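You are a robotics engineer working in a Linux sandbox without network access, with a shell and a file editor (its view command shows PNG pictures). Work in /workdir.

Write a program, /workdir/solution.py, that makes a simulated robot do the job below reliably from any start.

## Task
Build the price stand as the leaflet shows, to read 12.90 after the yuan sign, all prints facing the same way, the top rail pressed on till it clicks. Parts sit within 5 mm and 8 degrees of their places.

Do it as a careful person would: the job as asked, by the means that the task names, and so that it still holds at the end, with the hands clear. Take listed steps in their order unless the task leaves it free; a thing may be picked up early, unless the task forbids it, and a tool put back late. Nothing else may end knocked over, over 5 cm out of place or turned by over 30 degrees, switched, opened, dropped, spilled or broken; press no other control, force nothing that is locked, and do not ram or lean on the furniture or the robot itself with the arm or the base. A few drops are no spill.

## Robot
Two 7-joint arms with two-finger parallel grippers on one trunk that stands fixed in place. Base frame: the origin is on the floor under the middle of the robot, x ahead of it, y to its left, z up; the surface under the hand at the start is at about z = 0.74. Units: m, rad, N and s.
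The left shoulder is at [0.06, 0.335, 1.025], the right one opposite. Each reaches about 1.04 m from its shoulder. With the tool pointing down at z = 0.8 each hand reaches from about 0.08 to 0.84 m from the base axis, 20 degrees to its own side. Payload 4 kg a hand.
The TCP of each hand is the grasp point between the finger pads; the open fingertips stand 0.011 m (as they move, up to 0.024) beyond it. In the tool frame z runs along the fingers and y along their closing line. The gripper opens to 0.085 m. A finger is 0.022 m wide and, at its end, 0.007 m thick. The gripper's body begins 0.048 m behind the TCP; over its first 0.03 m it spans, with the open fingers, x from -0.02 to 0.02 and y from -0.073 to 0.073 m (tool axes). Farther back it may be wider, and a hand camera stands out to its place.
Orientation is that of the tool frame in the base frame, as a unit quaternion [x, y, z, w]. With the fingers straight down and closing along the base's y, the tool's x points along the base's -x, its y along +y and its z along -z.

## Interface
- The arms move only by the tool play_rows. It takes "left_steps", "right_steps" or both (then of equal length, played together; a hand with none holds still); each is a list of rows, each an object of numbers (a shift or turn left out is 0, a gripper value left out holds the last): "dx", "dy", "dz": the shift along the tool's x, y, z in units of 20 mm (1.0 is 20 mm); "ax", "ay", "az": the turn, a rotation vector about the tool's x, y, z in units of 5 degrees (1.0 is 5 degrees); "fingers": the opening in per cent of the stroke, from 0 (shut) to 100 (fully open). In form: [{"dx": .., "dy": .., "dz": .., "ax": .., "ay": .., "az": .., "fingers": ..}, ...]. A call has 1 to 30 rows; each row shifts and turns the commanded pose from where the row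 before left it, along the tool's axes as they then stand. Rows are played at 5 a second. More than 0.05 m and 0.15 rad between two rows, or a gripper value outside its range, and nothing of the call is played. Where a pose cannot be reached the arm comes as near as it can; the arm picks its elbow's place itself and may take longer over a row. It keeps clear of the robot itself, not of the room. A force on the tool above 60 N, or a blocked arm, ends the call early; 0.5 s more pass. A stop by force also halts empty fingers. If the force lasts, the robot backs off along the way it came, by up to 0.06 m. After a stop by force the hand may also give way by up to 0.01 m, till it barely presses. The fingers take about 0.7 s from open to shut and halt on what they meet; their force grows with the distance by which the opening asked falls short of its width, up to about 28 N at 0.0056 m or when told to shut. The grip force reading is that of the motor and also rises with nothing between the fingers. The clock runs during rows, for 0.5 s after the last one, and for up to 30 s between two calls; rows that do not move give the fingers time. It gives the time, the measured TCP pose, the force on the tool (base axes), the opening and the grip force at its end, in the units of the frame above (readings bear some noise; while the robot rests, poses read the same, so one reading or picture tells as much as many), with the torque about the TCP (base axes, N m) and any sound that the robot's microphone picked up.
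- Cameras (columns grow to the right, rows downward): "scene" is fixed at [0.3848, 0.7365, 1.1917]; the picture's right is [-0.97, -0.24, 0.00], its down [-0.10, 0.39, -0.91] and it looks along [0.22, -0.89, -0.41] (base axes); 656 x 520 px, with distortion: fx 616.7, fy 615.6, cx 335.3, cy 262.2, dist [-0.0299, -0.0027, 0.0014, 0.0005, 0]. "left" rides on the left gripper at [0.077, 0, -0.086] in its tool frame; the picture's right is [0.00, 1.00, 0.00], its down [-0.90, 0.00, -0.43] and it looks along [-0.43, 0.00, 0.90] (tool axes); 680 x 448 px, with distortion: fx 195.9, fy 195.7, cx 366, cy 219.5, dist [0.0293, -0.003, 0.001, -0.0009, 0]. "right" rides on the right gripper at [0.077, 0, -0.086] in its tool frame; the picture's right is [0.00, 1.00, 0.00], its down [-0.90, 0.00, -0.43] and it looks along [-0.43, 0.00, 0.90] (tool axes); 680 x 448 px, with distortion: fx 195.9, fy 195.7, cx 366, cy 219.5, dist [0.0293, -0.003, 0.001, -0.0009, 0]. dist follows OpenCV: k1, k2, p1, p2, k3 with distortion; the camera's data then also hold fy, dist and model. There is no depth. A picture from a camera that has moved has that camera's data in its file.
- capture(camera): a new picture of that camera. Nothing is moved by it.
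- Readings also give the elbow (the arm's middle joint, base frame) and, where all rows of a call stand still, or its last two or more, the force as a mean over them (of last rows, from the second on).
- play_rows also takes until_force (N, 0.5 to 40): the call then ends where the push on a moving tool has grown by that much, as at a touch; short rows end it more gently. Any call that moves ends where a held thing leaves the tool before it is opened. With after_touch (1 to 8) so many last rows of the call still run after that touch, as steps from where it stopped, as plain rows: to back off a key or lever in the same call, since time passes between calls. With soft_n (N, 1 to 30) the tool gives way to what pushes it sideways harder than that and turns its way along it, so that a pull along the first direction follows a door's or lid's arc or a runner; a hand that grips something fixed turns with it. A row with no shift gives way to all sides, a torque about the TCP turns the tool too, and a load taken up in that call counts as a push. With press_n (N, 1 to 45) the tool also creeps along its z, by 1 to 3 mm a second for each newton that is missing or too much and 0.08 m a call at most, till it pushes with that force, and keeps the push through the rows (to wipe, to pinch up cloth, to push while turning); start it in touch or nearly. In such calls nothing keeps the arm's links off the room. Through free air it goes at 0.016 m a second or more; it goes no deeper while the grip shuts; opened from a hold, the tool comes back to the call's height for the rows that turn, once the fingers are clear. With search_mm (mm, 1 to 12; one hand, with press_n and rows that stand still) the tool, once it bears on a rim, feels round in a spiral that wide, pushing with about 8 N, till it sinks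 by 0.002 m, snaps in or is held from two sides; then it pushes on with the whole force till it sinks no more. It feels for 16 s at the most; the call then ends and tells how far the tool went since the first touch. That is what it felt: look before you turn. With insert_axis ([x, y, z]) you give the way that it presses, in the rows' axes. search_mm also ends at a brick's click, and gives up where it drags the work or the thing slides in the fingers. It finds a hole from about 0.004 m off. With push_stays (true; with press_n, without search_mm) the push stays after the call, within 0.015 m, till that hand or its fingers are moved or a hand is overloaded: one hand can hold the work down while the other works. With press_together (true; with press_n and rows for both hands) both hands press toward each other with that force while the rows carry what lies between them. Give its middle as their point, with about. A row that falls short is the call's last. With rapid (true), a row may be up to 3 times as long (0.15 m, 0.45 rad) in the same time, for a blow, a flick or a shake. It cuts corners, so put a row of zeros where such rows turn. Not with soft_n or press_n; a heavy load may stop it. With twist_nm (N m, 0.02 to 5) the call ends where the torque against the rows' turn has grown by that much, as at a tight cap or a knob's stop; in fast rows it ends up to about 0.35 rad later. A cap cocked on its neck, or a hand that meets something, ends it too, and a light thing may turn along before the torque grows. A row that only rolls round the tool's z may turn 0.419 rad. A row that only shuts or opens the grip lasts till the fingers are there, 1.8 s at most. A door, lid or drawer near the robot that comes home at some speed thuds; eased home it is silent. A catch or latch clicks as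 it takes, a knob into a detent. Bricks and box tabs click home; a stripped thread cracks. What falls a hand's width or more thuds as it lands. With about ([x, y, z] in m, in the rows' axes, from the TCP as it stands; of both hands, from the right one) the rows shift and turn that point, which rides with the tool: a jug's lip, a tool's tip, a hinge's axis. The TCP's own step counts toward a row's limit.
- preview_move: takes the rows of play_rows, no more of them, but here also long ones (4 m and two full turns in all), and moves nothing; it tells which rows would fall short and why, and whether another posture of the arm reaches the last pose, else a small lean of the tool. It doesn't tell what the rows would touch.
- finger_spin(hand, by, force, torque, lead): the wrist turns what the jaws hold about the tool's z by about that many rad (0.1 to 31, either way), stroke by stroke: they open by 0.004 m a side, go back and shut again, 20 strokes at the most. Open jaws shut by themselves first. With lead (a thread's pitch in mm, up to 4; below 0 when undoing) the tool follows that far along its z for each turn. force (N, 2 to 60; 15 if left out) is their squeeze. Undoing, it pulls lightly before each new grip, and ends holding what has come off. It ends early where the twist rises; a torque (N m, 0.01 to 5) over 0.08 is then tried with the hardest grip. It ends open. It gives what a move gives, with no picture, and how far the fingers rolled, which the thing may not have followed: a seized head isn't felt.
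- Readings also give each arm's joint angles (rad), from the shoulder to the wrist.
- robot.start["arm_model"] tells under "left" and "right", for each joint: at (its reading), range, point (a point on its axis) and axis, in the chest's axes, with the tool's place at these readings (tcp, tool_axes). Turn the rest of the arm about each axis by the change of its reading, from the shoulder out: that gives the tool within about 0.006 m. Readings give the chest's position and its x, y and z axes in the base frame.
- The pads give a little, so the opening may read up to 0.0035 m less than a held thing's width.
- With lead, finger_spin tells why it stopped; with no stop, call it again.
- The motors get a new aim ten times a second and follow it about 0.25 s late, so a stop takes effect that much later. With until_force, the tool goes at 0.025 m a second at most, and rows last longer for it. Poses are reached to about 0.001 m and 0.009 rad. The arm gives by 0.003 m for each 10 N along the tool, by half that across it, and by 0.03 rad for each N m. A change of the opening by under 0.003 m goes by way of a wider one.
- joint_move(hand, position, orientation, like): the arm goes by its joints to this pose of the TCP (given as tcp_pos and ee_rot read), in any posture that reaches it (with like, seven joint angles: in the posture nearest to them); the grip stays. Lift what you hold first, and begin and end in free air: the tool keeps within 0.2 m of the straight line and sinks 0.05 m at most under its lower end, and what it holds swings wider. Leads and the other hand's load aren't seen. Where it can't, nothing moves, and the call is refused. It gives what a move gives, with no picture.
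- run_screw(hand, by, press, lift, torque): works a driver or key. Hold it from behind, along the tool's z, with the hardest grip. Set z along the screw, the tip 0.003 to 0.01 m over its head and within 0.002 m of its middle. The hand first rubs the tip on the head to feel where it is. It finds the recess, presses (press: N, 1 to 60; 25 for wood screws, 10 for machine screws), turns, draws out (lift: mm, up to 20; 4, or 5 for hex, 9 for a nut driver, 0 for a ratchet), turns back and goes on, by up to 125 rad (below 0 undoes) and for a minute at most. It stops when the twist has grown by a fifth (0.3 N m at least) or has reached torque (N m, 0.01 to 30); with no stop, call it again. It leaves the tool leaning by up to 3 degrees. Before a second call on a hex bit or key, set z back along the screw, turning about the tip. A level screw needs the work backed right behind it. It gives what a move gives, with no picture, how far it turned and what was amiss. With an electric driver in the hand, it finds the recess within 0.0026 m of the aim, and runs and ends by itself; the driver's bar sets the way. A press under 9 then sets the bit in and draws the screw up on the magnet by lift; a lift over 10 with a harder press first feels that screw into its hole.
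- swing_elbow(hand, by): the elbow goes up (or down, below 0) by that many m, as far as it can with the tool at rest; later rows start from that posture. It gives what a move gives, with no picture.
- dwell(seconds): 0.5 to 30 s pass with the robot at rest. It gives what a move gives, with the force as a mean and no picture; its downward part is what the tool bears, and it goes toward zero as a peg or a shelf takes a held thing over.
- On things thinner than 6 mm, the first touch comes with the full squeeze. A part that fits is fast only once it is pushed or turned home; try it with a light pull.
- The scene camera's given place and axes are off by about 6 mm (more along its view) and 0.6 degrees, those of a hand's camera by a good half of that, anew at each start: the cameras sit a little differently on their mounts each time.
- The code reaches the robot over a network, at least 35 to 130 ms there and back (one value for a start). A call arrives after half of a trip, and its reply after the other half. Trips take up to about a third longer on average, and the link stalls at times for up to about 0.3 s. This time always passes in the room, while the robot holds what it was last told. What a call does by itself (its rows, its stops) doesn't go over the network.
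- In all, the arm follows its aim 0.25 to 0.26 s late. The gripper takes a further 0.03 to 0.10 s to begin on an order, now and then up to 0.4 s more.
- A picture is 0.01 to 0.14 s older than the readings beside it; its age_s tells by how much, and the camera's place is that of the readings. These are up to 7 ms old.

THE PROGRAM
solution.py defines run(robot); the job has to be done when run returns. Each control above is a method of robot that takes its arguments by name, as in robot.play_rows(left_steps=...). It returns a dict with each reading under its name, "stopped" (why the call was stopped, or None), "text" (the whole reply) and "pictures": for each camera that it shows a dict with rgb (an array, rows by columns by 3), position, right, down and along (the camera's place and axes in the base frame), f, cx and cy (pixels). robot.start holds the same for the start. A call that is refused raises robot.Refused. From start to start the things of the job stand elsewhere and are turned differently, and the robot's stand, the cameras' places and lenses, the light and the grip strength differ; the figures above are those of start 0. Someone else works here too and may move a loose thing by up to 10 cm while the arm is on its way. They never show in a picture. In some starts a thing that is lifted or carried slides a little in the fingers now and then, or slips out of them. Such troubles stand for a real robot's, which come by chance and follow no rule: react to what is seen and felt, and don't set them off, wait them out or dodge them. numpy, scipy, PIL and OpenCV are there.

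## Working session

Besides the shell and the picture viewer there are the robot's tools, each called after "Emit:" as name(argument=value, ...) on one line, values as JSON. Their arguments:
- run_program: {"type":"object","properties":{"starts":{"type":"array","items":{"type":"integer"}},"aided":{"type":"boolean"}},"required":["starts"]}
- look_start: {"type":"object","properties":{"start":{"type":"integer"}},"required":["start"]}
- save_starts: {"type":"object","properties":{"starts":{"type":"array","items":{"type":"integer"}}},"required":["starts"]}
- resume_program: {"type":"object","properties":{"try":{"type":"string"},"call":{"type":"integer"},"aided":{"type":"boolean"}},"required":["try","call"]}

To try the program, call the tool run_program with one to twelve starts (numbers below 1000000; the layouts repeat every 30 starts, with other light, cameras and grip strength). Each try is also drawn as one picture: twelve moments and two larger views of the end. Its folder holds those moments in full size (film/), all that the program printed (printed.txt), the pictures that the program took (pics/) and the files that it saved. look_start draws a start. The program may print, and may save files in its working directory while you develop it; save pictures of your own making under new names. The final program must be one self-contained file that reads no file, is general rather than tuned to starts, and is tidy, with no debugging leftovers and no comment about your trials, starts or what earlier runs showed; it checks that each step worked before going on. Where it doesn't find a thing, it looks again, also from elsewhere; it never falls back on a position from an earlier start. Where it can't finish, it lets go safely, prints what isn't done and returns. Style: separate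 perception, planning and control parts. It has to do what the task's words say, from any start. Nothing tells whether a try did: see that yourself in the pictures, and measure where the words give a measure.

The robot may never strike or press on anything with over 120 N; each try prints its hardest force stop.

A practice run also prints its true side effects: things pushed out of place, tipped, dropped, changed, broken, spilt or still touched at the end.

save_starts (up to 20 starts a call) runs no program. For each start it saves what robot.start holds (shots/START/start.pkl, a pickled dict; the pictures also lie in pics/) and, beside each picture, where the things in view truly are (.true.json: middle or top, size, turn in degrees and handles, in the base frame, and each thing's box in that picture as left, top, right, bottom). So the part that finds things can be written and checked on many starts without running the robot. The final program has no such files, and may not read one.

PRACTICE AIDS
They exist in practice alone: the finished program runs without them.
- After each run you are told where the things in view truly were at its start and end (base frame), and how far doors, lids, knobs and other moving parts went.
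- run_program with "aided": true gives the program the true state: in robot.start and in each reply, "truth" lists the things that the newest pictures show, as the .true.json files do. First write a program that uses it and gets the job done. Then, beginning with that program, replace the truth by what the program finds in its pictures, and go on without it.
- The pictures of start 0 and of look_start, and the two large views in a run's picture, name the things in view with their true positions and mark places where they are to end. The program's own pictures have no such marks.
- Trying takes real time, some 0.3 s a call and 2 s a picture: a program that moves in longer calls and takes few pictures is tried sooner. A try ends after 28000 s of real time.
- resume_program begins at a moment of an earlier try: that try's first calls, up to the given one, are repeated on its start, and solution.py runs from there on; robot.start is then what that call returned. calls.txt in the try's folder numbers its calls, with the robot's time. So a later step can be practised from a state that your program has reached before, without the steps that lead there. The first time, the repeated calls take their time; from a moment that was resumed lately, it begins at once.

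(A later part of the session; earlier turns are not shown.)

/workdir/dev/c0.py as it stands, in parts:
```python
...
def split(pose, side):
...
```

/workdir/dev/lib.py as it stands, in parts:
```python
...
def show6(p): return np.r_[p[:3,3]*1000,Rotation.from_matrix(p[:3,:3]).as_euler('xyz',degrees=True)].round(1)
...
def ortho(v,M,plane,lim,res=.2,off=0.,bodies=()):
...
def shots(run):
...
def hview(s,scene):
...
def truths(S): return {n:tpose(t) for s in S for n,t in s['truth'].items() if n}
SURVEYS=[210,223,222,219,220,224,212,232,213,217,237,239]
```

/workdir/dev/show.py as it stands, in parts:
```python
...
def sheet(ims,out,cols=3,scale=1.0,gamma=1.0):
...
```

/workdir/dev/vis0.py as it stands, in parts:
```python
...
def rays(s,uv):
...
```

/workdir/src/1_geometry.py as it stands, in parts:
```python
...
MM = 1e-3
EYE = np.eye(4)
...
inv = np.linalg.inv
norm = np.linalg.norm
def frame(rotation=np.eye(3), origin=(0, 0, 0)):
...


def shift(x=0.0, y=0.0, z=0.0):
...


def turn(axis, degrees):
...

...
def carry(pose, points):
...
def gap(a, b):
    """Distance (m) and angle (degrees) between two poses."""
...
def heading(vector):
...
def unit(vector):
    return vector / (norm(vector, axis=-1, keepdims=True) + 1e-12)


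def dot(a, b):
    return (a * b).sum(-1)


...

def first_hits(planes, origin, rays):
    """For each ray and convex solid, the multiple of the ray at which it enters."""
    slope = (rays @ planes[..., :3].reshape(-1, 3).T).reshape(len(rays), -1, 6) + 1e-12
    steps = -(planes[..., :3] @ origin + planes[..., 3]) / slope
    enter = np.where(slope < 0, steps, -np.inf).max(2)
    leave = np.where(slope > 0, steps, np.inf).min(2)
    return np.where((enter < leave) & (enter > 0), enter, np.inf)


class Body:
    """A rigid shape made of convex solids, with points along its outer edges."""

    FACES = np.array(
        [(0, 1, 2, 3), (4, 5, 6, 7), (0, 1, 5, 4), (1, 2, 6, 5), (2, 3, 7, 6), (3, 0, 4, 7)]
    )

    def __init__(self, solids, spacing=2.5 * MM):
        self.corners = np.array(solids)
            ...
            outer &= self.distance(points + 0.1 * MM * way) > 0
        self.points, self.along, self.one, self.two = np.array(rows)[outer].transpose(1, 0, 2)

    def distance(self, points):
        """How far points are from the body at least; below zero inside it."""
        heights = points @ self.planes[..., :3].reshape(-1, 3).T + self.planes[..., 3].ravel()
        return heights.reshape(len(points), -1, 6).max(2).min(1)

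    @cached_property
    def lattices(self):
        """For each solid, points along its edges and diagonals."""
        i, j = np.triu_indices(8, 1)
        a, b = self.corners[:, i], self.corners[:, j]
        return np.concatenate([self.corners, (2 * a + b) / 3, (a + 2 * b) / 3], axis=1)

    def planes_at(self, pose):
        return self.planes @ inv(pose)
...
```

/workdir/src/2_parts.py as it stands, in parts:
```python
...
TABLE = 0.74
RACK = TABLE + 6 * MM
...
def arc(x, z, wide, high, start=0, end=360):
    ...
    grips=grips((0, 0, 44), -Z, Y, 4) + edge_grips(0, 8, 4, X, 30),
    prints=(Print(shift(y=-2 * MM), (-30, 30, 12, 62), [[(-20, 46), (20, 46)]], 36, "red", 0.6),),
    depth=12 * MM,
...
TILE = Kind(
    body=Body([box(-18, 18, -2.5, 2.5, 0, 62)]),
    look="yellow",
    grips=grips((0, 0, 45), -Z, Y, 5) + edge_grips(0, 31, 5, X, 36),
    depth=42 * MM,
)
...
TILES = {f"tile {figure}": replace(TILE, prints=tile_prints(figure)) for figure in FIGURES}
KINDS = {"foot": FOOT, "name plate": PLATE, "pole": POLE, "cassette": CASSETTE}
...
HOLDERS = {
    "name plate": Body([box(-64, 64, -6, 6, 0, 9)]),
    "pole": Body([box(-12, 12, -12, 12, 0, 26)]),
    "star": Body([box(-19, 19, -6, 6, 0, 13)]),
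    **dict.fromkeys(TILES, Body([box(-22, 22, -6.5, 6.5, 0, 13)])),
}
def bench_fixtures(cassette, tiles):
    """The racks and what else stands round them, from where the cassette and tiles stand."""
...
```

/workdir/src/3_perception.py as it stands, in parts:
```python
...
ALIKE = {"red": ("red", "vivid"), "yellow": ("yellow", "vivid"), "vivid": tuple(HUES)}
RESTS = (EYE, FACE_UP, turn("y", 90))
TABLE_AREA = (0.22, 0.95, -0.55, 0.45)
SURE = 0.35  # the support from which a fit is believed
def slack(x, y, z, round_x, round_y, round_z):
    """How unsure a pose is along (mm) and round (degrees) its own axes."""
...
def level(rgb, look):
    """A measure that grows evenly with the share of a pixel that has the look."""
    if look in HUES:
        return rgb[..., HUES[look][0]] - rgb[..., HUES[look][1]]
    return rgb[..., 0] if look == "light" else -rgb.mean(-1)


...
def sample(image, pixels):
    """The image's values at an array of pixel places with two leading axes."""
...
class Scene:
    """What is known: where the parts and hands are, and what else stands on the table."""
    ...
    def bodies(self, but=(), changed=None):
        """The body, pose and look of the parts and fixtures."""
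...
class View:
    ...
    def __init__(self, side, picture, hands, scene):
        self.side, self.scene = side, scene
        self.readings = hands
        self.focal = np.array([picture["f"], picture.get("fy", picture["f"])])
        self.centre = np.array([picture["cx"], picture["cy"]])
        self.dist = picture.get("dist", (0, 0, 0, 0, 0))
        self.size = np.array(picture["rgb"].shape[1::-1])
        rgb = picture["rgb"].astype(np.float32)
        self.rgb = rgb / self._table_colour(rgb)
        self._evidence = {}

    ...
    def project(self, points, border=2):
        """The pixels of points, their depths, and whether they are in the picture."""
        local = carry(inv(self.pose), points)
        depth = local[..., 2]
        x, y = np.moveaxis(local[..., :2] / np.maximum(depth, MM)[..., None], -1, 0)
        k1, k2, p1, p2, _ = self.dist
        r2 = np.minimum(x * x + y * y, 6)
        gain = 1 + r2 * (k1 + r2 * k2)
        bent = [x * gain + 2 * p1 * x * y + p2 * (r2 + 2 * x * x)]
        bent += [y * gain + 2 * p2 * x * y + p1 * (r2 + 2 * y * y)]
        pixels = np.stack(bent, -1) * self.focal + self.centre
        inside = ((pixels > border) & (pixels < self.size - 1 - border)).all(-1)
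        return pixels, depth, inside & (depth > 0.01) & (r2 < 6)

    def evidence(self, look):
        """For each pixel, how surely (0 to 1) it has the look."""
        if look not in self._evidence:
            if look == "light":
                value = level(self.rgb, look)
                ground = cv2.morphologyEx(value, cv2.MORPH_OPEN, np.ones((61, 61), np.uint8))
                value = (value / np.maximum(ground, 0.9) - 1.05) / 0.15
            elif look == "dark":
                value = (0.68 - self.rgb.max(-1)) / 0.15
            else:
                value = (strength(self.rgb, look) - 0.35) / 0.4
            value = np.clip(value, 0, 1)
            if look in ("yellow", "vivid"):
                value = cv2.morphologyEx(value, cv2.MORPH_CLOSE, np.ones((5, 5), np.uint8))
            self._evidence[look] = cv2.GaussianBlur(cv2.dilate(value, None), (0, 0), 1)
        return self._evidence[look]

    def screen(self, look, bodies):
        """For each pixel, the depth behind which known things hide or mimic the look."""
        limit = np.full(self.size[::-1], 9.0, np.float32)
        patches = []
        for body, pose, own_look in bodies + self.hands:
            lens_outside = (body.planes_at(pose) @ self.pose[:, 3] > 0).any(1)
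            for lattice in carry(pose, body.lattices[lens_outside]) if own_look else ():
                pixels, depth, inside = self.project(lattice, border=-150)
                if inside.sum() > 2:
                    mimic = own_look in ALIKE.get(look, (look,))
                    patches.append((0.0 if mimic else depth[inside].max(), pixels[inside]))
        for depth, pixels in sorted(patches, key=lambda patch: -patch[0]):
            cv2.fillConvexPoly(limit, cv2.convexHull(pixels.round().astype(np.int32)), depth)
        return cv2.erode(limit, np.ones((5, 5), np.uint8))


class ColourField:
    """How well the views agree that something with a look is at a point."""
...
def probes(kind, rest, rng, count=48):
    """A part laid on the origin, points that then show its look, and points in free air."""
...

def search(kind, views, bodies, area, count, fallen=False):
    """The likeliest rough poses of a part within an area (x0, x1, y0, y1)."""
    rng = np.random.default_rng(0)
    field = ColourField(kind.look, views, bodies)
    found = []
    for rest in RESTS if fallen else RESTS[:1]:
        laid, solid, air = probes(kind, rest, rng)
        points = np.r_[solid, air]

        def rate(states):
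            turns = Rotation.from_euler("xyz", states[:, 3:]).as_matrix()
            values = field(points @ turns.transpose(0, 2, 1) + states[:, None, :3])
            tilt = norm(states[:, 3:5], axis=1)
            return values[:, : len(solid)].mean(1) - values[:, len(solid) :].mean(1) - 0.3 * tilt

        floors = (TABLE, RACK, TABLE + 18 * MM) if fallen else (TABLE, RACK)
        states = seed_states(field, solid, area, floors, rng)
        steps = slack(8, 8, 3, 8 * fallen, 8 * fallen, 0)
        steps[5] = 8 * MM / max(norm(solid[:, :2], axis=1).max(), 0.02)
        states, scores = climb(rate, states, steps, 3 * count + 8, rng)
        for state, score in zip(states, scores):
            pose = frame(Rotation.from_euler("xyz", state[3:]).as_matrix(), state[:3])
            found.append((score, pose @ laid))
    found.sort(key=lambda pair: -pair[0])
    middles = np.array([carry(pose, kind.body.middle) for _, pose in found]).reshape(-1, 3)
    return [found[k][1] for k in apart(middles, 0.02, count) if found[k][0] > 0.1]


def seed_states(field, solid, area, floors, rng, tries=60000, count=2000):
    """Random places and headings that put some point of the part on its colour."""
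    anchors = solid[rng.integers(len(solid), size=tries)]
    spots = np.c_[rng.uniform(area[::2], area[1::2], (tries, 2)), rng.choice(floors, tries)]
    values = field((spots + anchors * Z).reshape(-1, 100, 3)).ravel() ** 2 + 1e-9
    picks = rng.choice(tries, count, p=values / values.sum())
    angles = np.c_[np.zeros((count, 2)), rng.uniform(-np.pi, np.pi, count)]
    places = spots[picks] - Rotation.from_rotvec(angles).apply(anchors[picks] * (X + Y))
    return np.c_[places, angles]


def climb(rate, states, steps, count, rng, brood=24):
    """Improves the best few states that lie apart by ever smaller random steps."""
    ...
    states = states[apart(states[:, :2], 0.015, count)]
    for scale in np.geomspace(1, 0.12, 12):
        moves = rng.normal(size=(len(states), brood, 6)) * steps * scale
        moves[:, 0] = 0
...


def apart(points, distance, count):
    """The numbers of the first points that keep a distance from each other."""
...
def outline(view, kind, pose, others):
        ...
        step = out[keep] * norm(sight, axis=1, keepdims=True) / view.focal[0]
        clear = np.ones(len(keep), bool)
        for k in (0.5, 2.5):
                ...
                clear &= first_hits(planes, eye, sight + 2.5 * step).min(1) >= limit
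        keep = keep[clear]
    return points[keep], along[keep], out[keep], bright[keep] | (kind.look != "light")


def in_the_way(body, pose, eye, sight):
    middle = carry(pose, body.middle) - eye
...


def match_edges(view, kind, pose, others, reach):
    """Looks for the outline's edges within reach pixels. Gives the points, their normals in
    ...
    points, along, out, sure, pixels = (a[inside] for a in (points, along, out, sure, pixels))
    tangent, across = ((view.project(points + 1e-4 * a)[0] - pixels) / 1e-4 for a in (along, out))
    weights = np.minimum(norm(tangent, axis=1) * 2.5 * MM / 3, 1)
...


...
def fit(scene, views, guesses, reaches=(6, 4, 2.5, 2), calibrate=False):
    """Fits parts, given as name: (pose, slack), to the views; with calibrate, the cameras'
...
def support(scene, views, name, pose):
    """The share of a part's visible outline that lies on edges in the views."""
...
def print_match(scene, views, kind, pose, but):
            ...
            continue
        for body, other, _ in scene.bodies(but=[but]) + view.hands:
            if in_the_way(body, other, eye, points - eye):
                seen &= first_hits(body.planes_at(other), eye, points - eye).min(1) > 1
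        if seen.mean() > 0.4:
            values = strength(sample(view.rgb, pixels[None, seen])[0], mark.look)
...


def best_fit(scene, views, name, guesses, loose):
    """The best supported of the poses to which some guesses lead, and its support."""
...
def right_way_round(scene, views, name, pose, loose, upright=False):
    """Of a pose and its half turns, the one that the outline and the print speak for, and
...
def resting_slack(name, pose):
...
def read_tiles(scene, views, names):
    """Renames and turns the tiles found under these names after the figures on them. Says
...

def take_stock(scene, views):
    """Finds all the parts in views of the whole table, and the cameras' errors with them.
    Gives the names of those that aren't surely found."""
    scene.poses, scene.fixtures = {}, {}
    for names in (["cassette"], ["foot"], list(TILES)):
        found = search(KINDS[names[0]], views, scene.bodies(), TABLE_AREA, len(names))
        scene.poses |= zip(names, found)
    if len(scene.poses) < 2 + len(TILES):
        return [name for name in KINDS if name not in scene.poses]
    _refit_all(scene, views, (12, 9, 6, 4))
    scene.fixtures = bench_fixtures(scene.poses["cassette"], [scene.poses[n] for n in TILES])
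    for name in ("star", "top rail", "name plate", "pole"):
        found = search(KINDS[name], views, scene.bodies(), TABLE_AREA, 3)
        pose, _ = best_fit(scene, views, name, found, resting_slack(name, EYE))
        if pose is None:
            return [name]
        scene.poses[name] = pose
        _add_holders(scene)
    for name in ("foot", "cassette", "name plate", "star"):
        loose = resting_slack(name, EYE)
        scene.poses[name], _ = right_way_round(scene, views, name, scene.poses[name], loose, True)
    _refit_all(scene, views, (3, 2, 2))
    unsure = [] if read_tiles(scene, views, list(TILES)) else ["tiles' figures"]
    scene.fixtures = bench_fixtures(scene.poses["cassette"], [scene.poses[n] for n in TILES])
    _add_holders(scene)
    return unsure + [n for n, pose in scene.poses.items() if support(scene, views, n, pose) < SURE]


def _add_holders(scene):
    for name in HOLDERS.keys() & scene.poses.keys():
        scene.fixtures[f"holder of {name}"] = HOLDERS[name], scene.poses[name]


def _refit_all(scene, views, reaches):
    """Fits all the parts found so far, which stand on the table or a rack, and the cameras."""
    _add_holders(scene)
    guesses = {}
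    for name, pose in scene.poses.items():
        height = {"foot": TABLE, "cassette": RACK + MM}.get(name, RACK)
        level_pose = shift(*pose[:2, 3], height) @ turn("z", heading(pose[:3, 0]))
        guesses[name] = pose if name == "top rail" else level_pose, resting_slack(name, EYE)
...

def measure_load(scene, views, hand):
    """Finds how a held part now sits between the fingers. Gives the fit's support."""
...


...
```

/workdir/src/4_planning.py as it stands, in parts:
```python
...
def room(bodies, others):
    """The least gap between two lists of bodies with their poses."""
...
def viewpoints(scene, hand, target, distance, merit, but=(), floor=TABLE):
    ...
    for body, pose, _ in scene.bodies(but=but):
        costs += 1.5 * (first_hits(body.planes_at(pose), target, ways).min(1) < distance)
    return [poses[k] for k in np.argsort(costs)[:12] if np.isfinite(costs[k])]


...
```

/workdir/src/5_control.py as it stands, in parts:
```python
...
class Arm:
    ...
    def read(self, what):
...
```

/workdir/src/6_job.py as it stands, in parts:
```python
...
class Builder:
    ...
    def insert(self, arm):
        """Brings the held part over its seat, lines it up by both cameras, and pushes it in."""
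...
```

View /workdir/v/a.png

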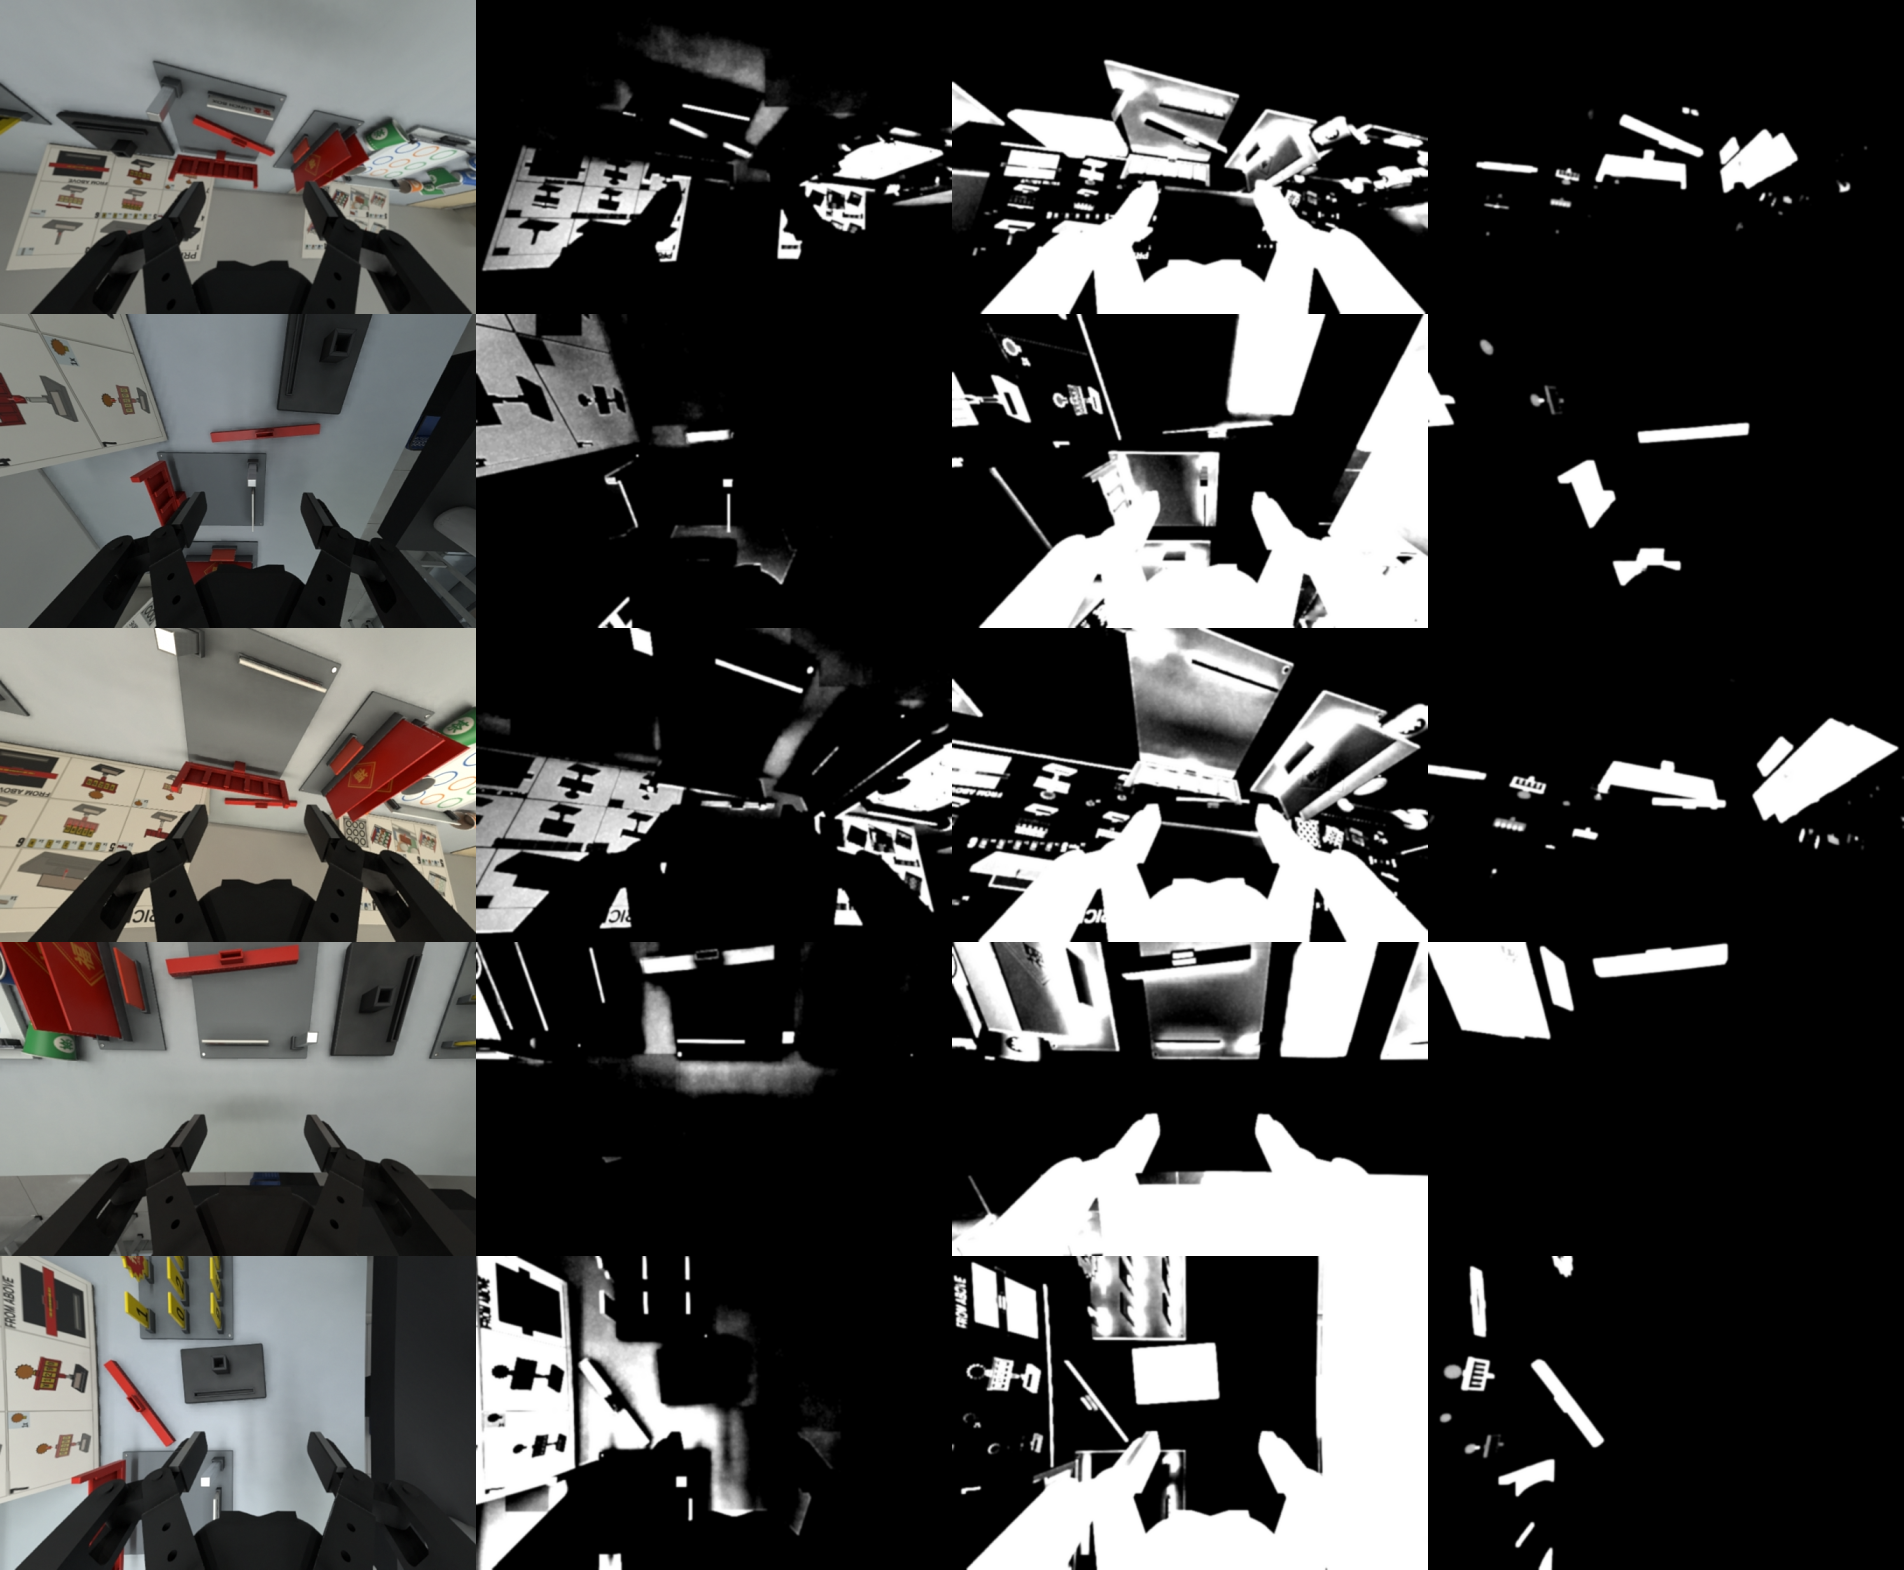

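```bash
cd /workdir && cat > /tmp/a.py <<'E'
exec(open('/workdir/dev/lib.py').read())
for run in SURVEYS[:8]:
    S=shots(run); sc=Scene(); V=[hview(s,sc) for s in S[:10]]; T=truths(S)
    out=[]
    for nm,P in (('foot',carry(T['foot'],[(x*MM,y*MM,18*MM) for x in(-70,-40,40,70) for y in(-10,20,40)])),('rack',carry(T['pole'],[(-x*MM,y*MM,0) for x in(40,80,120) for y in(30,60,120)])),('plate',carry(T['name plate'],[(x*MM,0,36*MM) for x in range(-40,41,10)]))):
        vals=[]
        for v in V:
            px,d,ins=v.project(P); ins&=px[:,1]<250
            if ins.sum()>3: vals.append(np.median(sample(cv2.dilate(v.rgb,np.ones((9,9),np.uint8)) if nm=='plate' else v.rgb,px[None,ins])[0],0))
        vals=np.array(vals); out.append('%s max %s'%(nm,np.percentile(vals.max(1),[0,50,100]).round(2))+(' rgb %s'%np.median(vals,0).round(2)))
    print(run,*out,sep=' | ')
ims=[]
for run in (210,212,222):
    S=shots(run); sc=Scene(); T=truths(S)
    for i in (6,8,15):
        v=hview(S[i],sc); ims.append(ortho(v,T['star'],'xz',(-60,60,-5,85),.4,-2))
    for i in (0,1,10):
        v=hview(S[i],sc); ims.append(ortho(v,T['name plate'],'xz',(-70,70,-5,45),.4,-2))
sheet(ims,'/workdir/v/a.png',cols=6)
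E
python3 /tmp/a.py
```

```text
210 | foot max [0.3  0.35 0.41] rgb [0.34 0.34 0.35] | rack max [0.58 0.61 0.66] rgb [0.6  0.6  0.61] | plate max [1.1  1.3  1.38] rgb [1.3  1.25 1.18]
223 | foot max [0.32 0.36 0.49] rgb [0.36 0.36 0.36] | rack max [0.57 0.66 0.69] rgb [0.64 0.65 0.66] | plate max [1.32 1.41 1.48] rgb [1.41 1.36 1.3 ]
222 | foot max [0.27 0.28 0.29] rgb [0.28 0.28 0.27] | rack max [0.6  0.63 0.66] rgb [0.62 0.62 0.63] | plate max [0.64 1.28 1.34] rgb [1.28 1.27 1.22]
219 | foot max [0.26 0.31 0.37] rgb [0.3  0.31 0.31] | rack max [0.57 0.63 0.72] rgb [0.63 0.63 0.63] | plate max [1.21 1.22 1.3 ] rgb [1.22 1.19 1.14]
220 | foot max [0.31 0.4  0.46] rgb [0.4  0.39 0.39] | rack max [0.64 0.67 0.7 ] rgb [0.64 0.65 0.67] | plate max [0.89 1.28 1.32] rgb [1.28 1.21 1.18]
224 | foot max [0.32 0.42 0.53] rgb [0.41 0.41 0.41] | rack max [0.66 0.69 0.76] rgb [0.68 0.68 0.69] | plate max [1.12 1.2  1.25] rgb [1.2  1.17 1.16]
212 | foot max [0.26 0.34 0.43] rgb [0.34 0.33 0.33] | rack max [0.61 0.63 0.66] rgb [0.61 0.62 0.63] | plate max [1.36 1.42 1.46] rgb [1.42 1.37 1.31]
232 | foot max [0.33 0.35 0.45] rgb [0.35 0.35 0.34] | rack max [0.59 0.67 0.71] rgb [0.64 0.65 0.67] | plate max [1.23 1.23 1.26] rgb [1.23 1.19 1.14]
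```

View /workdir/v/a.png

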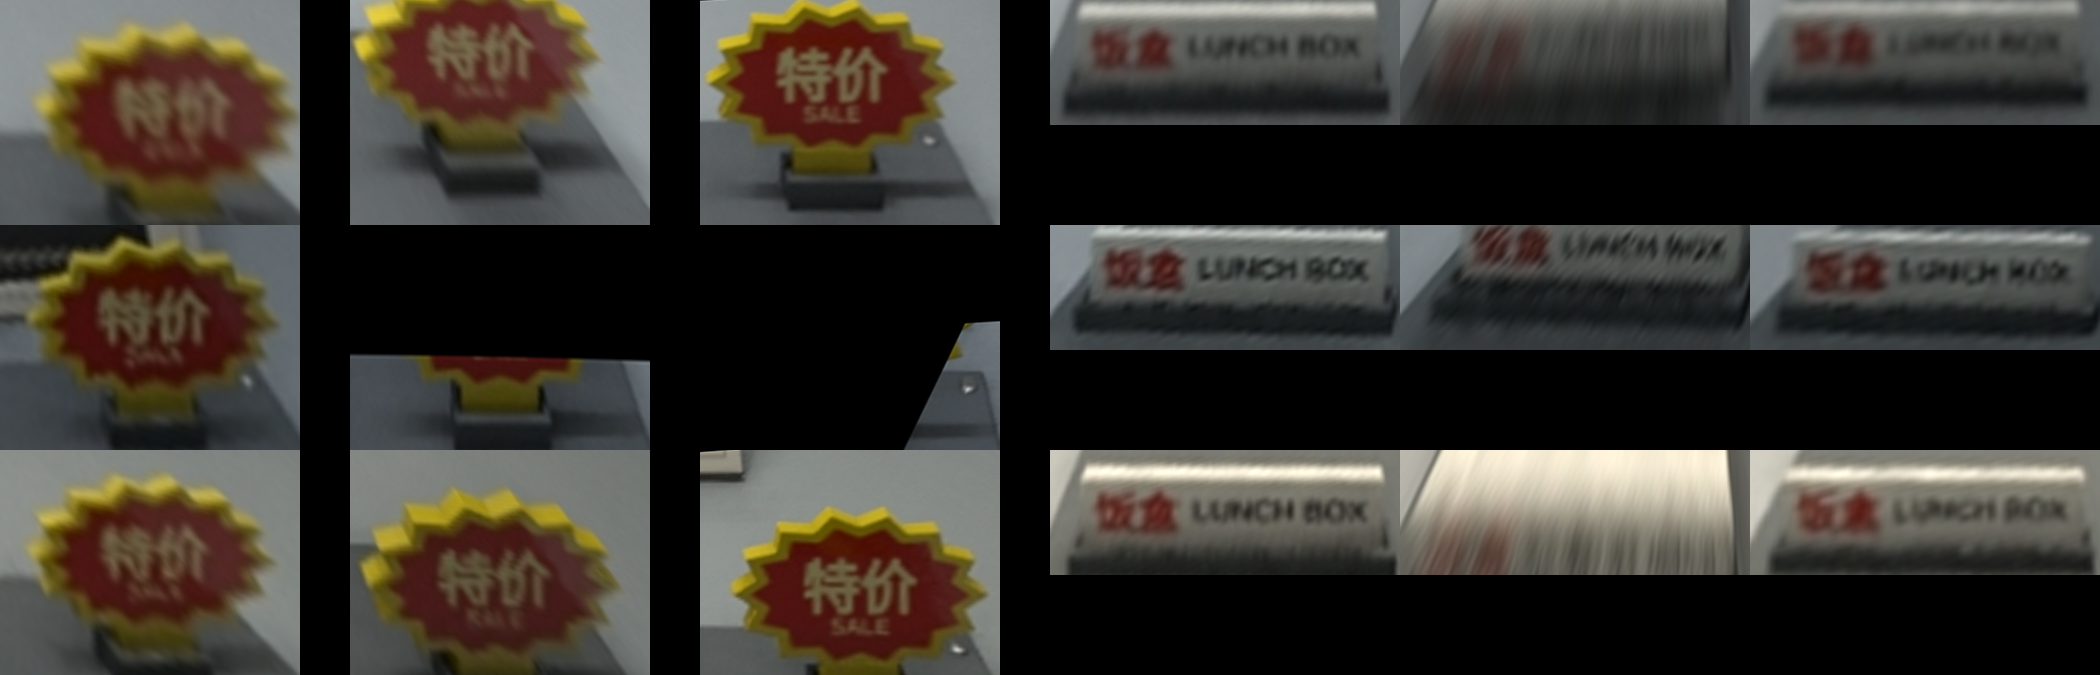

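```bash
cd /workdir && python3 - <<'E'
import re
def sub(f,a,b,n=1):
    s=open(f).read(); assert s.count(a)>=1,(f,a); open(f,'w').write(s.replace(a,b) if n==0 else s.replace(a,b,n))
P='src/2_parts.py'; V='src/3_perception.py'
sub(P,'''(-30, 30, 12, 62), [[(-20, 46), (20, 46)]], 36, "red", 0.6),),''','''(-48, 49, 12, 76), [arc(0, 46, 31, 19)], 12, "red", 0.6),),''')
sub(V,'''    return rgb[..., 0] if look == "light" else -rgb.mean(-1)''','''    return np.minimum(rgb[..., 0], rgb[..., 1] + 0.1) if look == "light" else -rgb.mean(-1)''')
sub(V,'''np.maximum(ground, 0.9)''','''np.maximum(ground, 0.95)''')
sub(V,'''(0.68 - self.rgb.max(-1)) / 0.15''','''(0.62 - self.rgb.max(-1)) / 0.14''')
s=open(V).read()
a=s.index('def search('); b=s.index('def seed_states')
s=s[:a]+'''def search(kind, views, bodies, area, count, fallen=False):
    """The likeliest rough poses of a part within an area (x0, x1, y0, y1)."""
    rng = np.random.default_rng(0)
    field = ColourField(kind.look, views, bodies)
    found = []
    for rest in RESTS if fallen else RESTS[:1]:
        laid, solid, air = probes(kind, rest, rng)
        points = np.r_[solid, air]

        def rate(states):
            turns = Rotation.from_euler("xyz", states[:, 3:]).as_matrix()
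            values = field(points @ turns.transpose(0, 2, 1) + states[:, None, :3])
            tilt = norm(states[:, 3:5], axis=1)
            return values[:, : len(solid)].mean(1) - values[:, len(solid) :].mean(1) - 0.3 * tilt

        floors = (TABLE, RACK, TABLE + 18 * MM) if fallen else (TABLE, RACK)
        states = seed_states(field, solid, area, floors, rng)
        size = norm(solid[:, :2], axis=1).max()
        steps = slack(10, 10, 3, 8 * fallen, 8 * fallen, 0.55 / max(size, 0.02))
        states, scores = climb(rate, states, steps, size, 3 * count + 12, rng)
        for state, score in zip(states, scores):
            pose = frame(Rotation.from_euler("xyz", state[3:]).as_matrix(), state[:3])
            found.append((score, pose @ laid))
    found.sort(key=lambda pair: -pair[0])
    poses = np.array([pose for score, pose in found if score > 0.1]).reshape(-1, 4, 4)
    return list(poses[apart(footprints(kind.body, poses), 0.015, count)])


def footprints(body, poses):
    """For poses of a body, numbers that are alike where it fills about the same room."""
    axes = poses[:, :3, :3] * (body.high - body.low) / 2
    extents = axes @ axes.transpose(0, 2, 1) / body.radius / 2
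    return np.c_[(poses @ shift(*body.middle))[:, :3, 3], extents.reshape(-1, 9)]


'''+s[b:]
a=s.index('def climb('); b=s.index('    for scale in np.geomspace')
s=s[:a]+'''def climb(rate, states, steps, size, count, rng, brood=24):
    """Improves the best few states that lie apart by ever smaller random steps."""
    states = states[np.argsort(-rate(states))]
    turns = size / 3 * np.c_[np.cos(2 * states[:, 5]), np.sin(2 * states[:, 5])]
    states = states[apart(np.c_[states[:, :2], turns], 0.015, count)]
'''+s[b:]
a=s.index('def take_stock('); b=s.index('def _add_holders')
s=s[:a]+'''def take_stock(scene, views):
    """Finds all the parts in views of the whole table, and the cameras' errors with them.
    Gives the names of those that aren't surely found."""
    scene.poses, scene.fixtures = {}, {}
    scene.poses |= zip(TILES, search(TILE, views, [], TABLE_AREA, len(TILES)))
    _refit_all(scene, views, (10, 7, 5))
    for name in ("foot", "cassette", "star", "top rail", "name plate", "pole"):
        rack = {"star": "right rack", "name plate": "left rack", "pole": "left rack"}.get(name)
        area = area_of(*scene.fixtures[rack]) if rack else TABLE_AREA
        found = search(KINDS[name], views, scene.bodies(), area, 4)
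        if not found or len(scene.poses) < len(TILES):
            return [n for n in KINDS if n not in scene.poses]
        loose = resting_slack(name, EYE)
        pose, _ = best_fit(scene, views, name, [stood(name, pose) for pose in found], loose)
        scene.poses[name], _ = right_way_round(scene, views, name, pose, loose, upright=True)
        _add_fixtures(scene)
        if name in ("foot", "cassette", "pole"):
            _refit_all(scene, views, (6, 4, 2.5) if name == "foot" else (3, 2))
    unsure = [] if read_tiles(scene, views, list(TILES)) else ["tiles' figures"]
    _add_fixtures(scene)
    return unsure + [n for n, pose in scene.poses.items() if support(scene, views, n, pose) < SURE]


def area_of(body, pose):
    corners = carry(pose, [body.low, body.high])
    return np.sort(corners[:, :2].T).ravel()


def stood(name, pose):
    """A pose set level and at the height at which the part stands at first."""
    if name == "top rail":
        return pose
    height = {"foot": TABLE, "cassette": RACK + MM}.get(name, RACK)
    return shift(*pose[:2, 3], height) @ turn("z", heading(pose[:3, 0]))


def _add_fixtures(scene):
    if "cassette" in scene.poses:
        scene.fixtures |= bench_fixtures(scene.poses["cassette"], [scene.poses[n] for n in TILES])
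    for name in HOLDERS.keys() & scene.poses.keys():
        scene.fixtures[f"holder of {name}"] = HOLDERS[name], scene.poses[name]


def _refit_all(scene, views, reaches):
    """Fits all the parts found so far, and the cameras."""
    _add_fixtures(scene)
    guesses = {n: (stood(n, pose), resting_slack(n, EYE)) for n, pose in scene.poses.items()}
    scene.poses |= fit(scene, views, guesses, reaches, calibrate=True)


'''+s[s.index('def measure_load'):]
open(V,'w').write(s)
E
cat > dev/t5.py <<'E'
exec(open('/workdir/dev/lib.py').read())
def err(n,T,p):
    e=min((inv(T@tw)@p for tw in KINDS[n].twins),key=lambda e:gap(EYE,e)[1]); return show6(e)
for run in sys.argv[1:]:
  S=shots(run); T=truths(S)
  scene=Scene(); V=[hview(s,scene) for s in S[:10]]; t=time.time()
  r=take_stock(scene,V); o=[]
  for n,p in scene.poses.items():
      e=err(n,T[n],p); s=support(scene,V,n,p)
      if abs(e[:3]).max()>2 or abs(e[3:]).max()>2 or s<.6: o.append('\n    %s %s %.2f'%(n,e,s))
  print(run,r,round(time.time()-t,1),*o,flush=True)
  pickle.dump((scene.poses,scene.errors,scene.fixtures.keys() and 0),open(f'/tmp/stock{run}.pkl','wb'))
E
export OMP_NUM_THREADS=1; python3 -m cProfile -s tottime dev/t5.py 210 | head -40 & python3 dev/t5.py 223 222; wait
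```

```text
223 [] 36.7 
    top rail [ 1.5 -0.3  3.8 -1.3 -1.5 -0.4] 0.67 
    pole [-1.7 -1.1  0.2  0.4 -0.   2.1] 0.51
210 [] 37.1 
    foot [-0.8 23.1 -0.3  0.   0.   0.3] 0.50 
    top rail [ 1.1  1.4  1.2 -2.8 -0.2  0.3] 0.78 
    pole [ 1.5 -0.7  0.   0.2 -0.1  3. ] 0.57
         5087760 function calls (5071484 primitive calls) in 38.883 seconds

   Ordered by: internal time

   ncalls  tottime  percall  cumtime  percall filename:lineno(function)
   298123    8.204    0.000    8.204    0.000 {method 'reduce' of 'numpy.ufunc' objects}
    16048    7.761    0.000   13.563    0.001 3_perception.py:114(project)
    23175    2.949    0.000    7.627    0.000 1_geometry.py:105(first_hits)
    83167    2.867    0.000    2.891    0.000 1_geometry.py:56(carry)
     7916    1.836    0.000    1.836    0.000 {remap}
     2800    1.089    0.000   13.021    0.005 3_perception.py:260(outline)
     2800    0.923    0.000   16.962    0.006 3_perception.py:297(match_edges)
   117638    0.920    0.000    2.029    0.000 _linalg.py:2623(norm)
    57488    0.877    0.000    3.512    0.000 3_perception.py:291(in_the_way)
   111065    0.876    0.000    2.781    0.000 1_geometry.py:78(unit)
    36409    0.779    0.000    1.528    0.000 _linalg.py:557(inv)
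       98    0.576    0.006   12.143    0.124 3_perception.py:167(__call__)
    16048    0.430    0.000    0.455    0.000 shape_base.py:380(stack)
    73839    0.398    0.000    0.582    0.000 numeric.py:1420(normalize_axis_tuple)
       91    0.388    0.004   11.741    0.129 3_perception.py:199(rate)
    61221    0.382    0.000    0.382    0.000 {method 'astype' of 'numpy.ndarray' objects}
       37    0.360    0.010   14.748    0.399 3_perception.py:333(fit)
       61    0.348    0.006    1.357    0.022 1_geometry.py:131(_sample_edges)
    36817    0.278    0.000    0.986    0.000 numeric.py:1482(moveaxis)
    23188    0.272    0.000    0.272    0.000 3_perception.py:109(pose)
     6917    0.259    0.000    0.794    0.000 numeric.py:1556(cross)
     6627    0.227    0.000    0.290    0.000 _index_tricks_impl.py:344(__getitem__)
     7616    0.217    0.000    0.646    0.000 3_perception.py:312(<genexpr>)
      108    0.189    0.002    3.254    0.030 3_perception.py:375(print_match)
    32914    0.169    0.000    0.169    0.000 {built-in method numpy.array}
     2178    0.149    0.000    0.297    0.000 3_perception.py:32(strength)
    16005    0.129    0.000    0.779    0.000 1_geometry.py:159(planes_at)
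   286370    0.125    0.000    0.125    0.000 {built-in method builtins.isinstance}
472599/471277    0.124    0.000    0.124    0.000 {built-in method builtins.len}
    37272    0.114    0.000    0.212    0.000 _linalg.py:207(_commonType)
    82582    0.111    0.000    2.969    0.000 {method 'max' of 'numpy.ndarray' objects}
222 ["tiles' figures", 'tile yuan'] 29.2 
    foot [ 28.   32.2   1.   -0.   -0.  -89.6] 0.46 
    top rail [-1.8 -6.2  2.5 -0.2 -0.1  0.8] 0.51 
    pole [ 1.   0.8  0.1 -0.2 -0.1  2.7] 0.57 
    tile 1 [  97.4 -151.5   -0.    -0.2    0.     4.3] 0.47 
    tile yuan [-762.3  121.7    0.     0.     0.   -32.8] 0.00
```

```bash
cd /workdir && cat > dev/ed.py <<'E'
G,P,V,L,C,J=['/workdir/src/%s.py'%n for n in '1_geometry 2_parts 3_perception 4_planning 5_control 6_job'.split()]
def sub(f,a,b):
    s=open(f).read(); assert s.count(a)==1,(f,s.count(a),a); open(f,'w').write(s.replace(a,b))
def between(f,a,b,new):
    s=open(f).read(); assert s.count(a)==1,(f,s.count(a),a); i=s.index(a); j=s.index(b,i+1) if b else len(s); open(f,'w').write(s[:i]+new+s[j:])
E
python3 - <<'E'
exec(open('/workdir/dev/ed.py').read())
between(G,'def first_hits','class Body','''def first_hit(planes, origin, rays):
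    """For each ray, the multiple of it at which it first enters one of some convex solids."""
    slope = planes[..., :3] @ rays.T + 1e-12
    steps = -(planes[..., :3] @ origin + planes[..., 3])[..., None] / slope
    enter = np.where(slope < 0, steps, -np.inf).max(1)
    leave = np.where(slope > 0, steps, np.inf).min(1)
    return np.where((enter < leave) & (enter > 0), enter, np.inf).min(0)


''')
between(G,'        heights = points @ self.planes','    @cached_property','''        return (self.planes[..., :3] @ points.T + self.planes[..., 3:]).max(1).min(0)

''')
sub(G,'return vector / (norm(vector, axis=-1, keepdims=True) + 1e-12)','return vector / (np.sqrt(dot(vector, vector))[..., None] + 1e-12)')
sub(G,'return (a * b).sum(-1)','return np.einsum("...i,...i", a, b)')
between(V,'        local = carry(inv(self.pose), points)','    def evidence','''        local = (inv(self.pose)[:3] @ np.insert(points.reshape(-1, 3).T, 3, 1, axis=0)).astype(np.float32)
        x, y, depth = local.reshape(3, *points.shape[:-1])
        x, y = x / np.maximum(depth, MM), y / np.maximum(depth, MM)
        (k1, k2, p1, p2, _), (width, height) = self.dist, self.size
        r2 = np.minimum(x * x + y * y, 6)
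        gain = 1 + r2 * (k1 + r2 * k2) + 2 * p1 * y + 2 * p2 * x
        u = (x * gain + p2 * r2) * self.focal[0] + self.centre[0]
        v = (y * gain + p1 * r2) * self.focal[1] + self.centre[1]
        inside = (u > border) & (v > border) & (u < width - border) & (v < height - border)
        return np.stack([u, v], -1), depth, inside & (depth > 0.01) & (r2 < 6)

''')
between(V,'        self.focal = ','        rgb = picture','''        self.focal = float(picture["f"]), float(picture.get("fy", picture["f"]))
        self.centre = float(picture["cx"]), float(picture["cy"])
        self.dist = [float(value) for value in picture.get("dist", np.zeros(5))]
        self.size = picture["rgb"].shape[1::-1]
''')
between(V,'        clear = np.ones(len(keep), bool)','        keep = keep[clear]','''        planes, beside = body.planes_at(pose), sight + kind.bevel * out[keep]
        hits = [first_hit(planes, eye, beside + k * step) for k in (0.5, 2.5)]
        clear = np.isinf(hits).all(0) | bright[keep]
        for planes, look in in_the_way(others + view.hands, eye, sight):
            limit = np.inf if look in ALIKE.get(kind.look, (kind.look,)) else 1.0
            clear &= first_hit(planes, eye, sight - 1.5 * step) >= 1.0
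            clear &= first_hit(planes, eye, sight + 2.5 * step) >= limit
''')
between(V,'def in_the_way','def match_edges','''def in_the_way(bodies, eye, sight):
    """The planes and the look of those bodies near which some line of sight passes."""
    middles = np.array([pose[:3, :3] @ body.middle + pose[:3, 3] for body, pose, _ in bodies]) - eye
    misses = dot(middles, middles) - np.maximum(middles @ unit(sight).T, 0).max(1) ** 2
    near = [entry for entry, miss in zip(bodies, misses) if miss < (entry[0].radius + 5 * MM) ** 2]
    return [(body.planes_at(pose), look) for body, pose, look in near]


''')
between(V,'        for body, other, _ in scene.bodies(but=[but])','        if seen.mean() > 0.4','''        for planes, _ in in_the_way(scene.bodies(but=[but]) + view.hands, eye, points - eye):
            seen &= first_hit(planes, eye, points - eye) > 1
''')
sub(L,'first_hits(body.planes_at(pose), target, ways).min(1)','first_hit(body.planes_at(pose), target, ways)')
sub(V,'''(view.project(points + 1e-4 * a)[0] - pixels) / 1e-4''','''(view.project(points + 3e-4 * a)[0] - pixels) / 3e-4''')
E
export OMP_NUM_THREADS=1; python3 -m cProfile -s tottime dev/t5.py 210 | head -24
cat > /tmp/a.py <<'E'
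exec(open('/workdir/dev/lib.py').read())
for run in (222,210):
    S=shots(run); T=truths(S); scene=Scene(); V=[hview(s,scene) for s in S[:10]]
    for n,c in (('tile 1',9),('foot',6)):
        F=search(KINDS[n],V,[],TABLE_AREA,c)
        print(n,'true',show6(T[n])); print(np.array([show6(p) for p in F]))
E
python3 /tmp/a.py
```

```text
         711138 function calls (694881 primitive calls) in 1.181 seconds

   Ordered by: internal time

   ncalls  tottime  percall  cumtime  percall filename:lineno(function)
    88/85    0.066    0.001    0.071    0.001 {built-in method _imp.create_dynamic}
      488    0.066    0.000    0.066    0.000 {built-in method marshal.loads}
       13    0.060    0.005    0.212    0.016 1_geometry.py:131(_sample_edges)
     8737    0.045    0.000    0.097    0.000 1_geometry.py:78(unit)
       46    0.038    0.001    0.038    0.001 {built-in method builtins.compile}
       10    0.036    0.004    0.089    0.009 3_perception.py:87(__init__)
      422    0.035    0.000    0.035    0.000 {method 'reduce' of 'numpy.ufunc' objects}
      967    0.034    0.000    0.034    0.000 {method 'read' of '_io.BufferedReader' objects}
      838    0.024    0.000    0.024    0.000 {built-in method numpy.array}
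    88/56    0.022    0.000    0.318    0.006 {built-in method _imp.exec_dynamic}
     8933    0.021    0.000    0.021    0.000 {built-in method numpy._core._multiarray_umath.c_einsum}
     8933    0.021    0.000    0.054    0.000 1_geometry.py:82(dot)
      968    0.015    0.000    0.015    0.000 {built-in method _io.open_code}
     2679    0.015    0.000    0.015    0.000 {built-in method posix.stat}
  720/682    0.014    0.000    0.045    0.000 {built-in method builtins.__build_class__}
        1    0.013    0.013    0.013    0.013 {built-in method _pickle.load}
      241    0.013    0.000    0.013    0.000 {built-in method builtins.eval}
      976    0.012    0.000    0.024    0.000 <frozen importlib._bootstrap>:304(acquire)
  701/114    0.012    0.000    0.031    0.000 _parser.py:511(_parse)Traceback (most recent call last):
  File "/tmp/a.py", line 5, in <module>
    F=search(KINDS[n],V,[],TABLE_AREA,c)
  File "/workdir/src/3_perception.py", line 192, in search
    field = ColourField(kind.look, views, bodies)
  File "/workdir/src/3_perception.py", line 164, in __init__
    self.layers = [(view, view.evidence(look), view.screen(look, bodies)) for view in views]
                                               ~~~~~~~~~~~^^^^^^^^^^^^^^
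  File "/workdir/src/3_perception.py", line 156, in screen
    cv2.fillConvexPoly(limit, cv2.convexHull(pixels.round().astype(np.int32)), depth)
    ~~~~~~~~~~~~~~~~~~^^^^^^^^^^^^^^^^^^^^^^^^^^^^^^^^^^^^^^^^^^^^^^^^^^^^^^^^^^^^^^^
cv2.error: OpenCV(4.12.0) :-1: error: (-5:Bad argument) in function 'fillConvexPoly'
> Overload resolution failed:
>  - Scalar value for argument 'color' is not numeric
>  - Scalar value for argument 'color' is not numeric
```

```bash
cd /workdir && sed -i 's/patches.append((0.0 if mimic else depth\[inside\].max(), pixels\[inside\]))/patches.append((0.0 if mimic else float(depth[inside].max()), pixels[inside]))/' src/3_perception.py; export OMP_NUM_THREADS=1; python3 -m cProfile -s tottime dev/t5.py 210 | head -20 & python3 /tmp/a.py; wait
```

```text
tile 1 true [ 700. -240.  746.    0.    0.  -90.]
[[ 550.8 -242.5  747.3    0.     0.    87.3]
 [ 550.3 -301.   748.2    0.     0.    84.6]
 [ 620.7 -355.2  744.5    0.     0.    98.7]
 [ 620.2 -294.3  749.6    0.     0.   -94.1]
 [ 619.7 -239.5  750.     0.     0.    88.1]
 [ 549.6 -348.7  753.     0.     0.   -93.3]
 [ 676.   406.   742.7    0.     0.  -122.9]
 [ 699.7 -239.5  741.1    0.     0.   -99.8]
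 [ 653.7  398.8  746.     0.     0.   -14.6]]
foot true [ 430. -141.  740.    0.    0.  123.]
[[ 418.1 -146.6  754.3    0.     0.   -48.6]
 [ 426.9 -136.   755.5    0.     0.   -62.9]
 [ 425.6 -163.4  748.1    0.     0.    84.4]
 [ 426.8 -190.2  758.1    0.     0.    35.4]
 [ 406.8 -145.9  749.4    0.     0.    49.2]
 [ 422.  -170.   748.2    0.     0.    48.8]]
tile 1 true [ 700. -240.  746.    0.    0.  -90.]
[[ 626.  -241.8  740.     0.     0.    94.5]
 [ 627.  -305.5  740.     0.     0.   -89.3]
 [ 546.4 -364.2  740.     0.     0.  -100.8]
 [ 544.5 -302.6  742.8    0.     0.   -90.1]
 [ 698.1 -239.9  744.4    0.     0.   100.2]
 [ 546.9 -242.3  743.5    0.     0.    90. ]
 [ 626.7 -367.3  741.5    0.     0.   103.8]
 [ 710.8 -245.6  740.     0.     0.  -152.9]
 [ 850.7  -79.2  745.3    0.     0.   166.5]]
foot true [728. -66. 740.   0.   0. -85.]
[[ 742.1  -60.4  753.2    0.     0.    96.2]
 [ 718.2  -56.1  759.4    0.     0.   -94.5]
 [ 752.8  -62.9  758.3    0.     0.  -153. ]
 [ 750.5  -61.9  743.     0.     0.  -140.7]
 [ 740.9  -55.7  755.7    0.     0.  -141.8]
 [ 722.8  -71.7  756.2    0.     0.    77.2]]
210 [] 19.3 
    pole [1.  1.5 0.1 0.3 0.  3. ] 0.57
         4327420 function calls (4311156 primitive calls) in 20.382 seconds

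   Ordered by: internal time

   ncalls  tottime  percall  cumtime  percall filename:lineno(function)
    15970    3.169    0.000    6.316    0.000 3_perception.py:114(project)
    22876    2.299    0.000    2.880    0.000 1_geometry.py:105(first_hit)
     7799    1.535    0.000    1.535    0.000 {remap}
    15988    1.201    0.000    1.755    0.000 _function_base_impl.py:5473(insert)
   102345    1.061    0.000    1.061    0.000 {method 'reduce' of 'numpy.ufunc' objects}
     2800    0.778    0.000    5.550    0.002 3_perception.py:259(outline)
     2800    0.769    0.000    9.061    0.003 3_perception.py:295(match_edges)
    34082    0.567    0.000    1.147    0.000 _linalg.py:557(inv)
     2397    0.407    0.000    0.876    0.000 3_perception.py:287(in_the_way)
    74747    0.406    0.000    0.406    0.000 {method 'astype' of 'numpy.ndarray' objects}
    55935    0.353    0.000    0.748    0.000 1_geometry.py:78(unit)
       37    0.336    0.009    8.517    0.230 3_perception.py:331(fit)
    73686    0.327    0.000    0.479    0.000 numeric.py:1420(normalize_axis_tuple)
```

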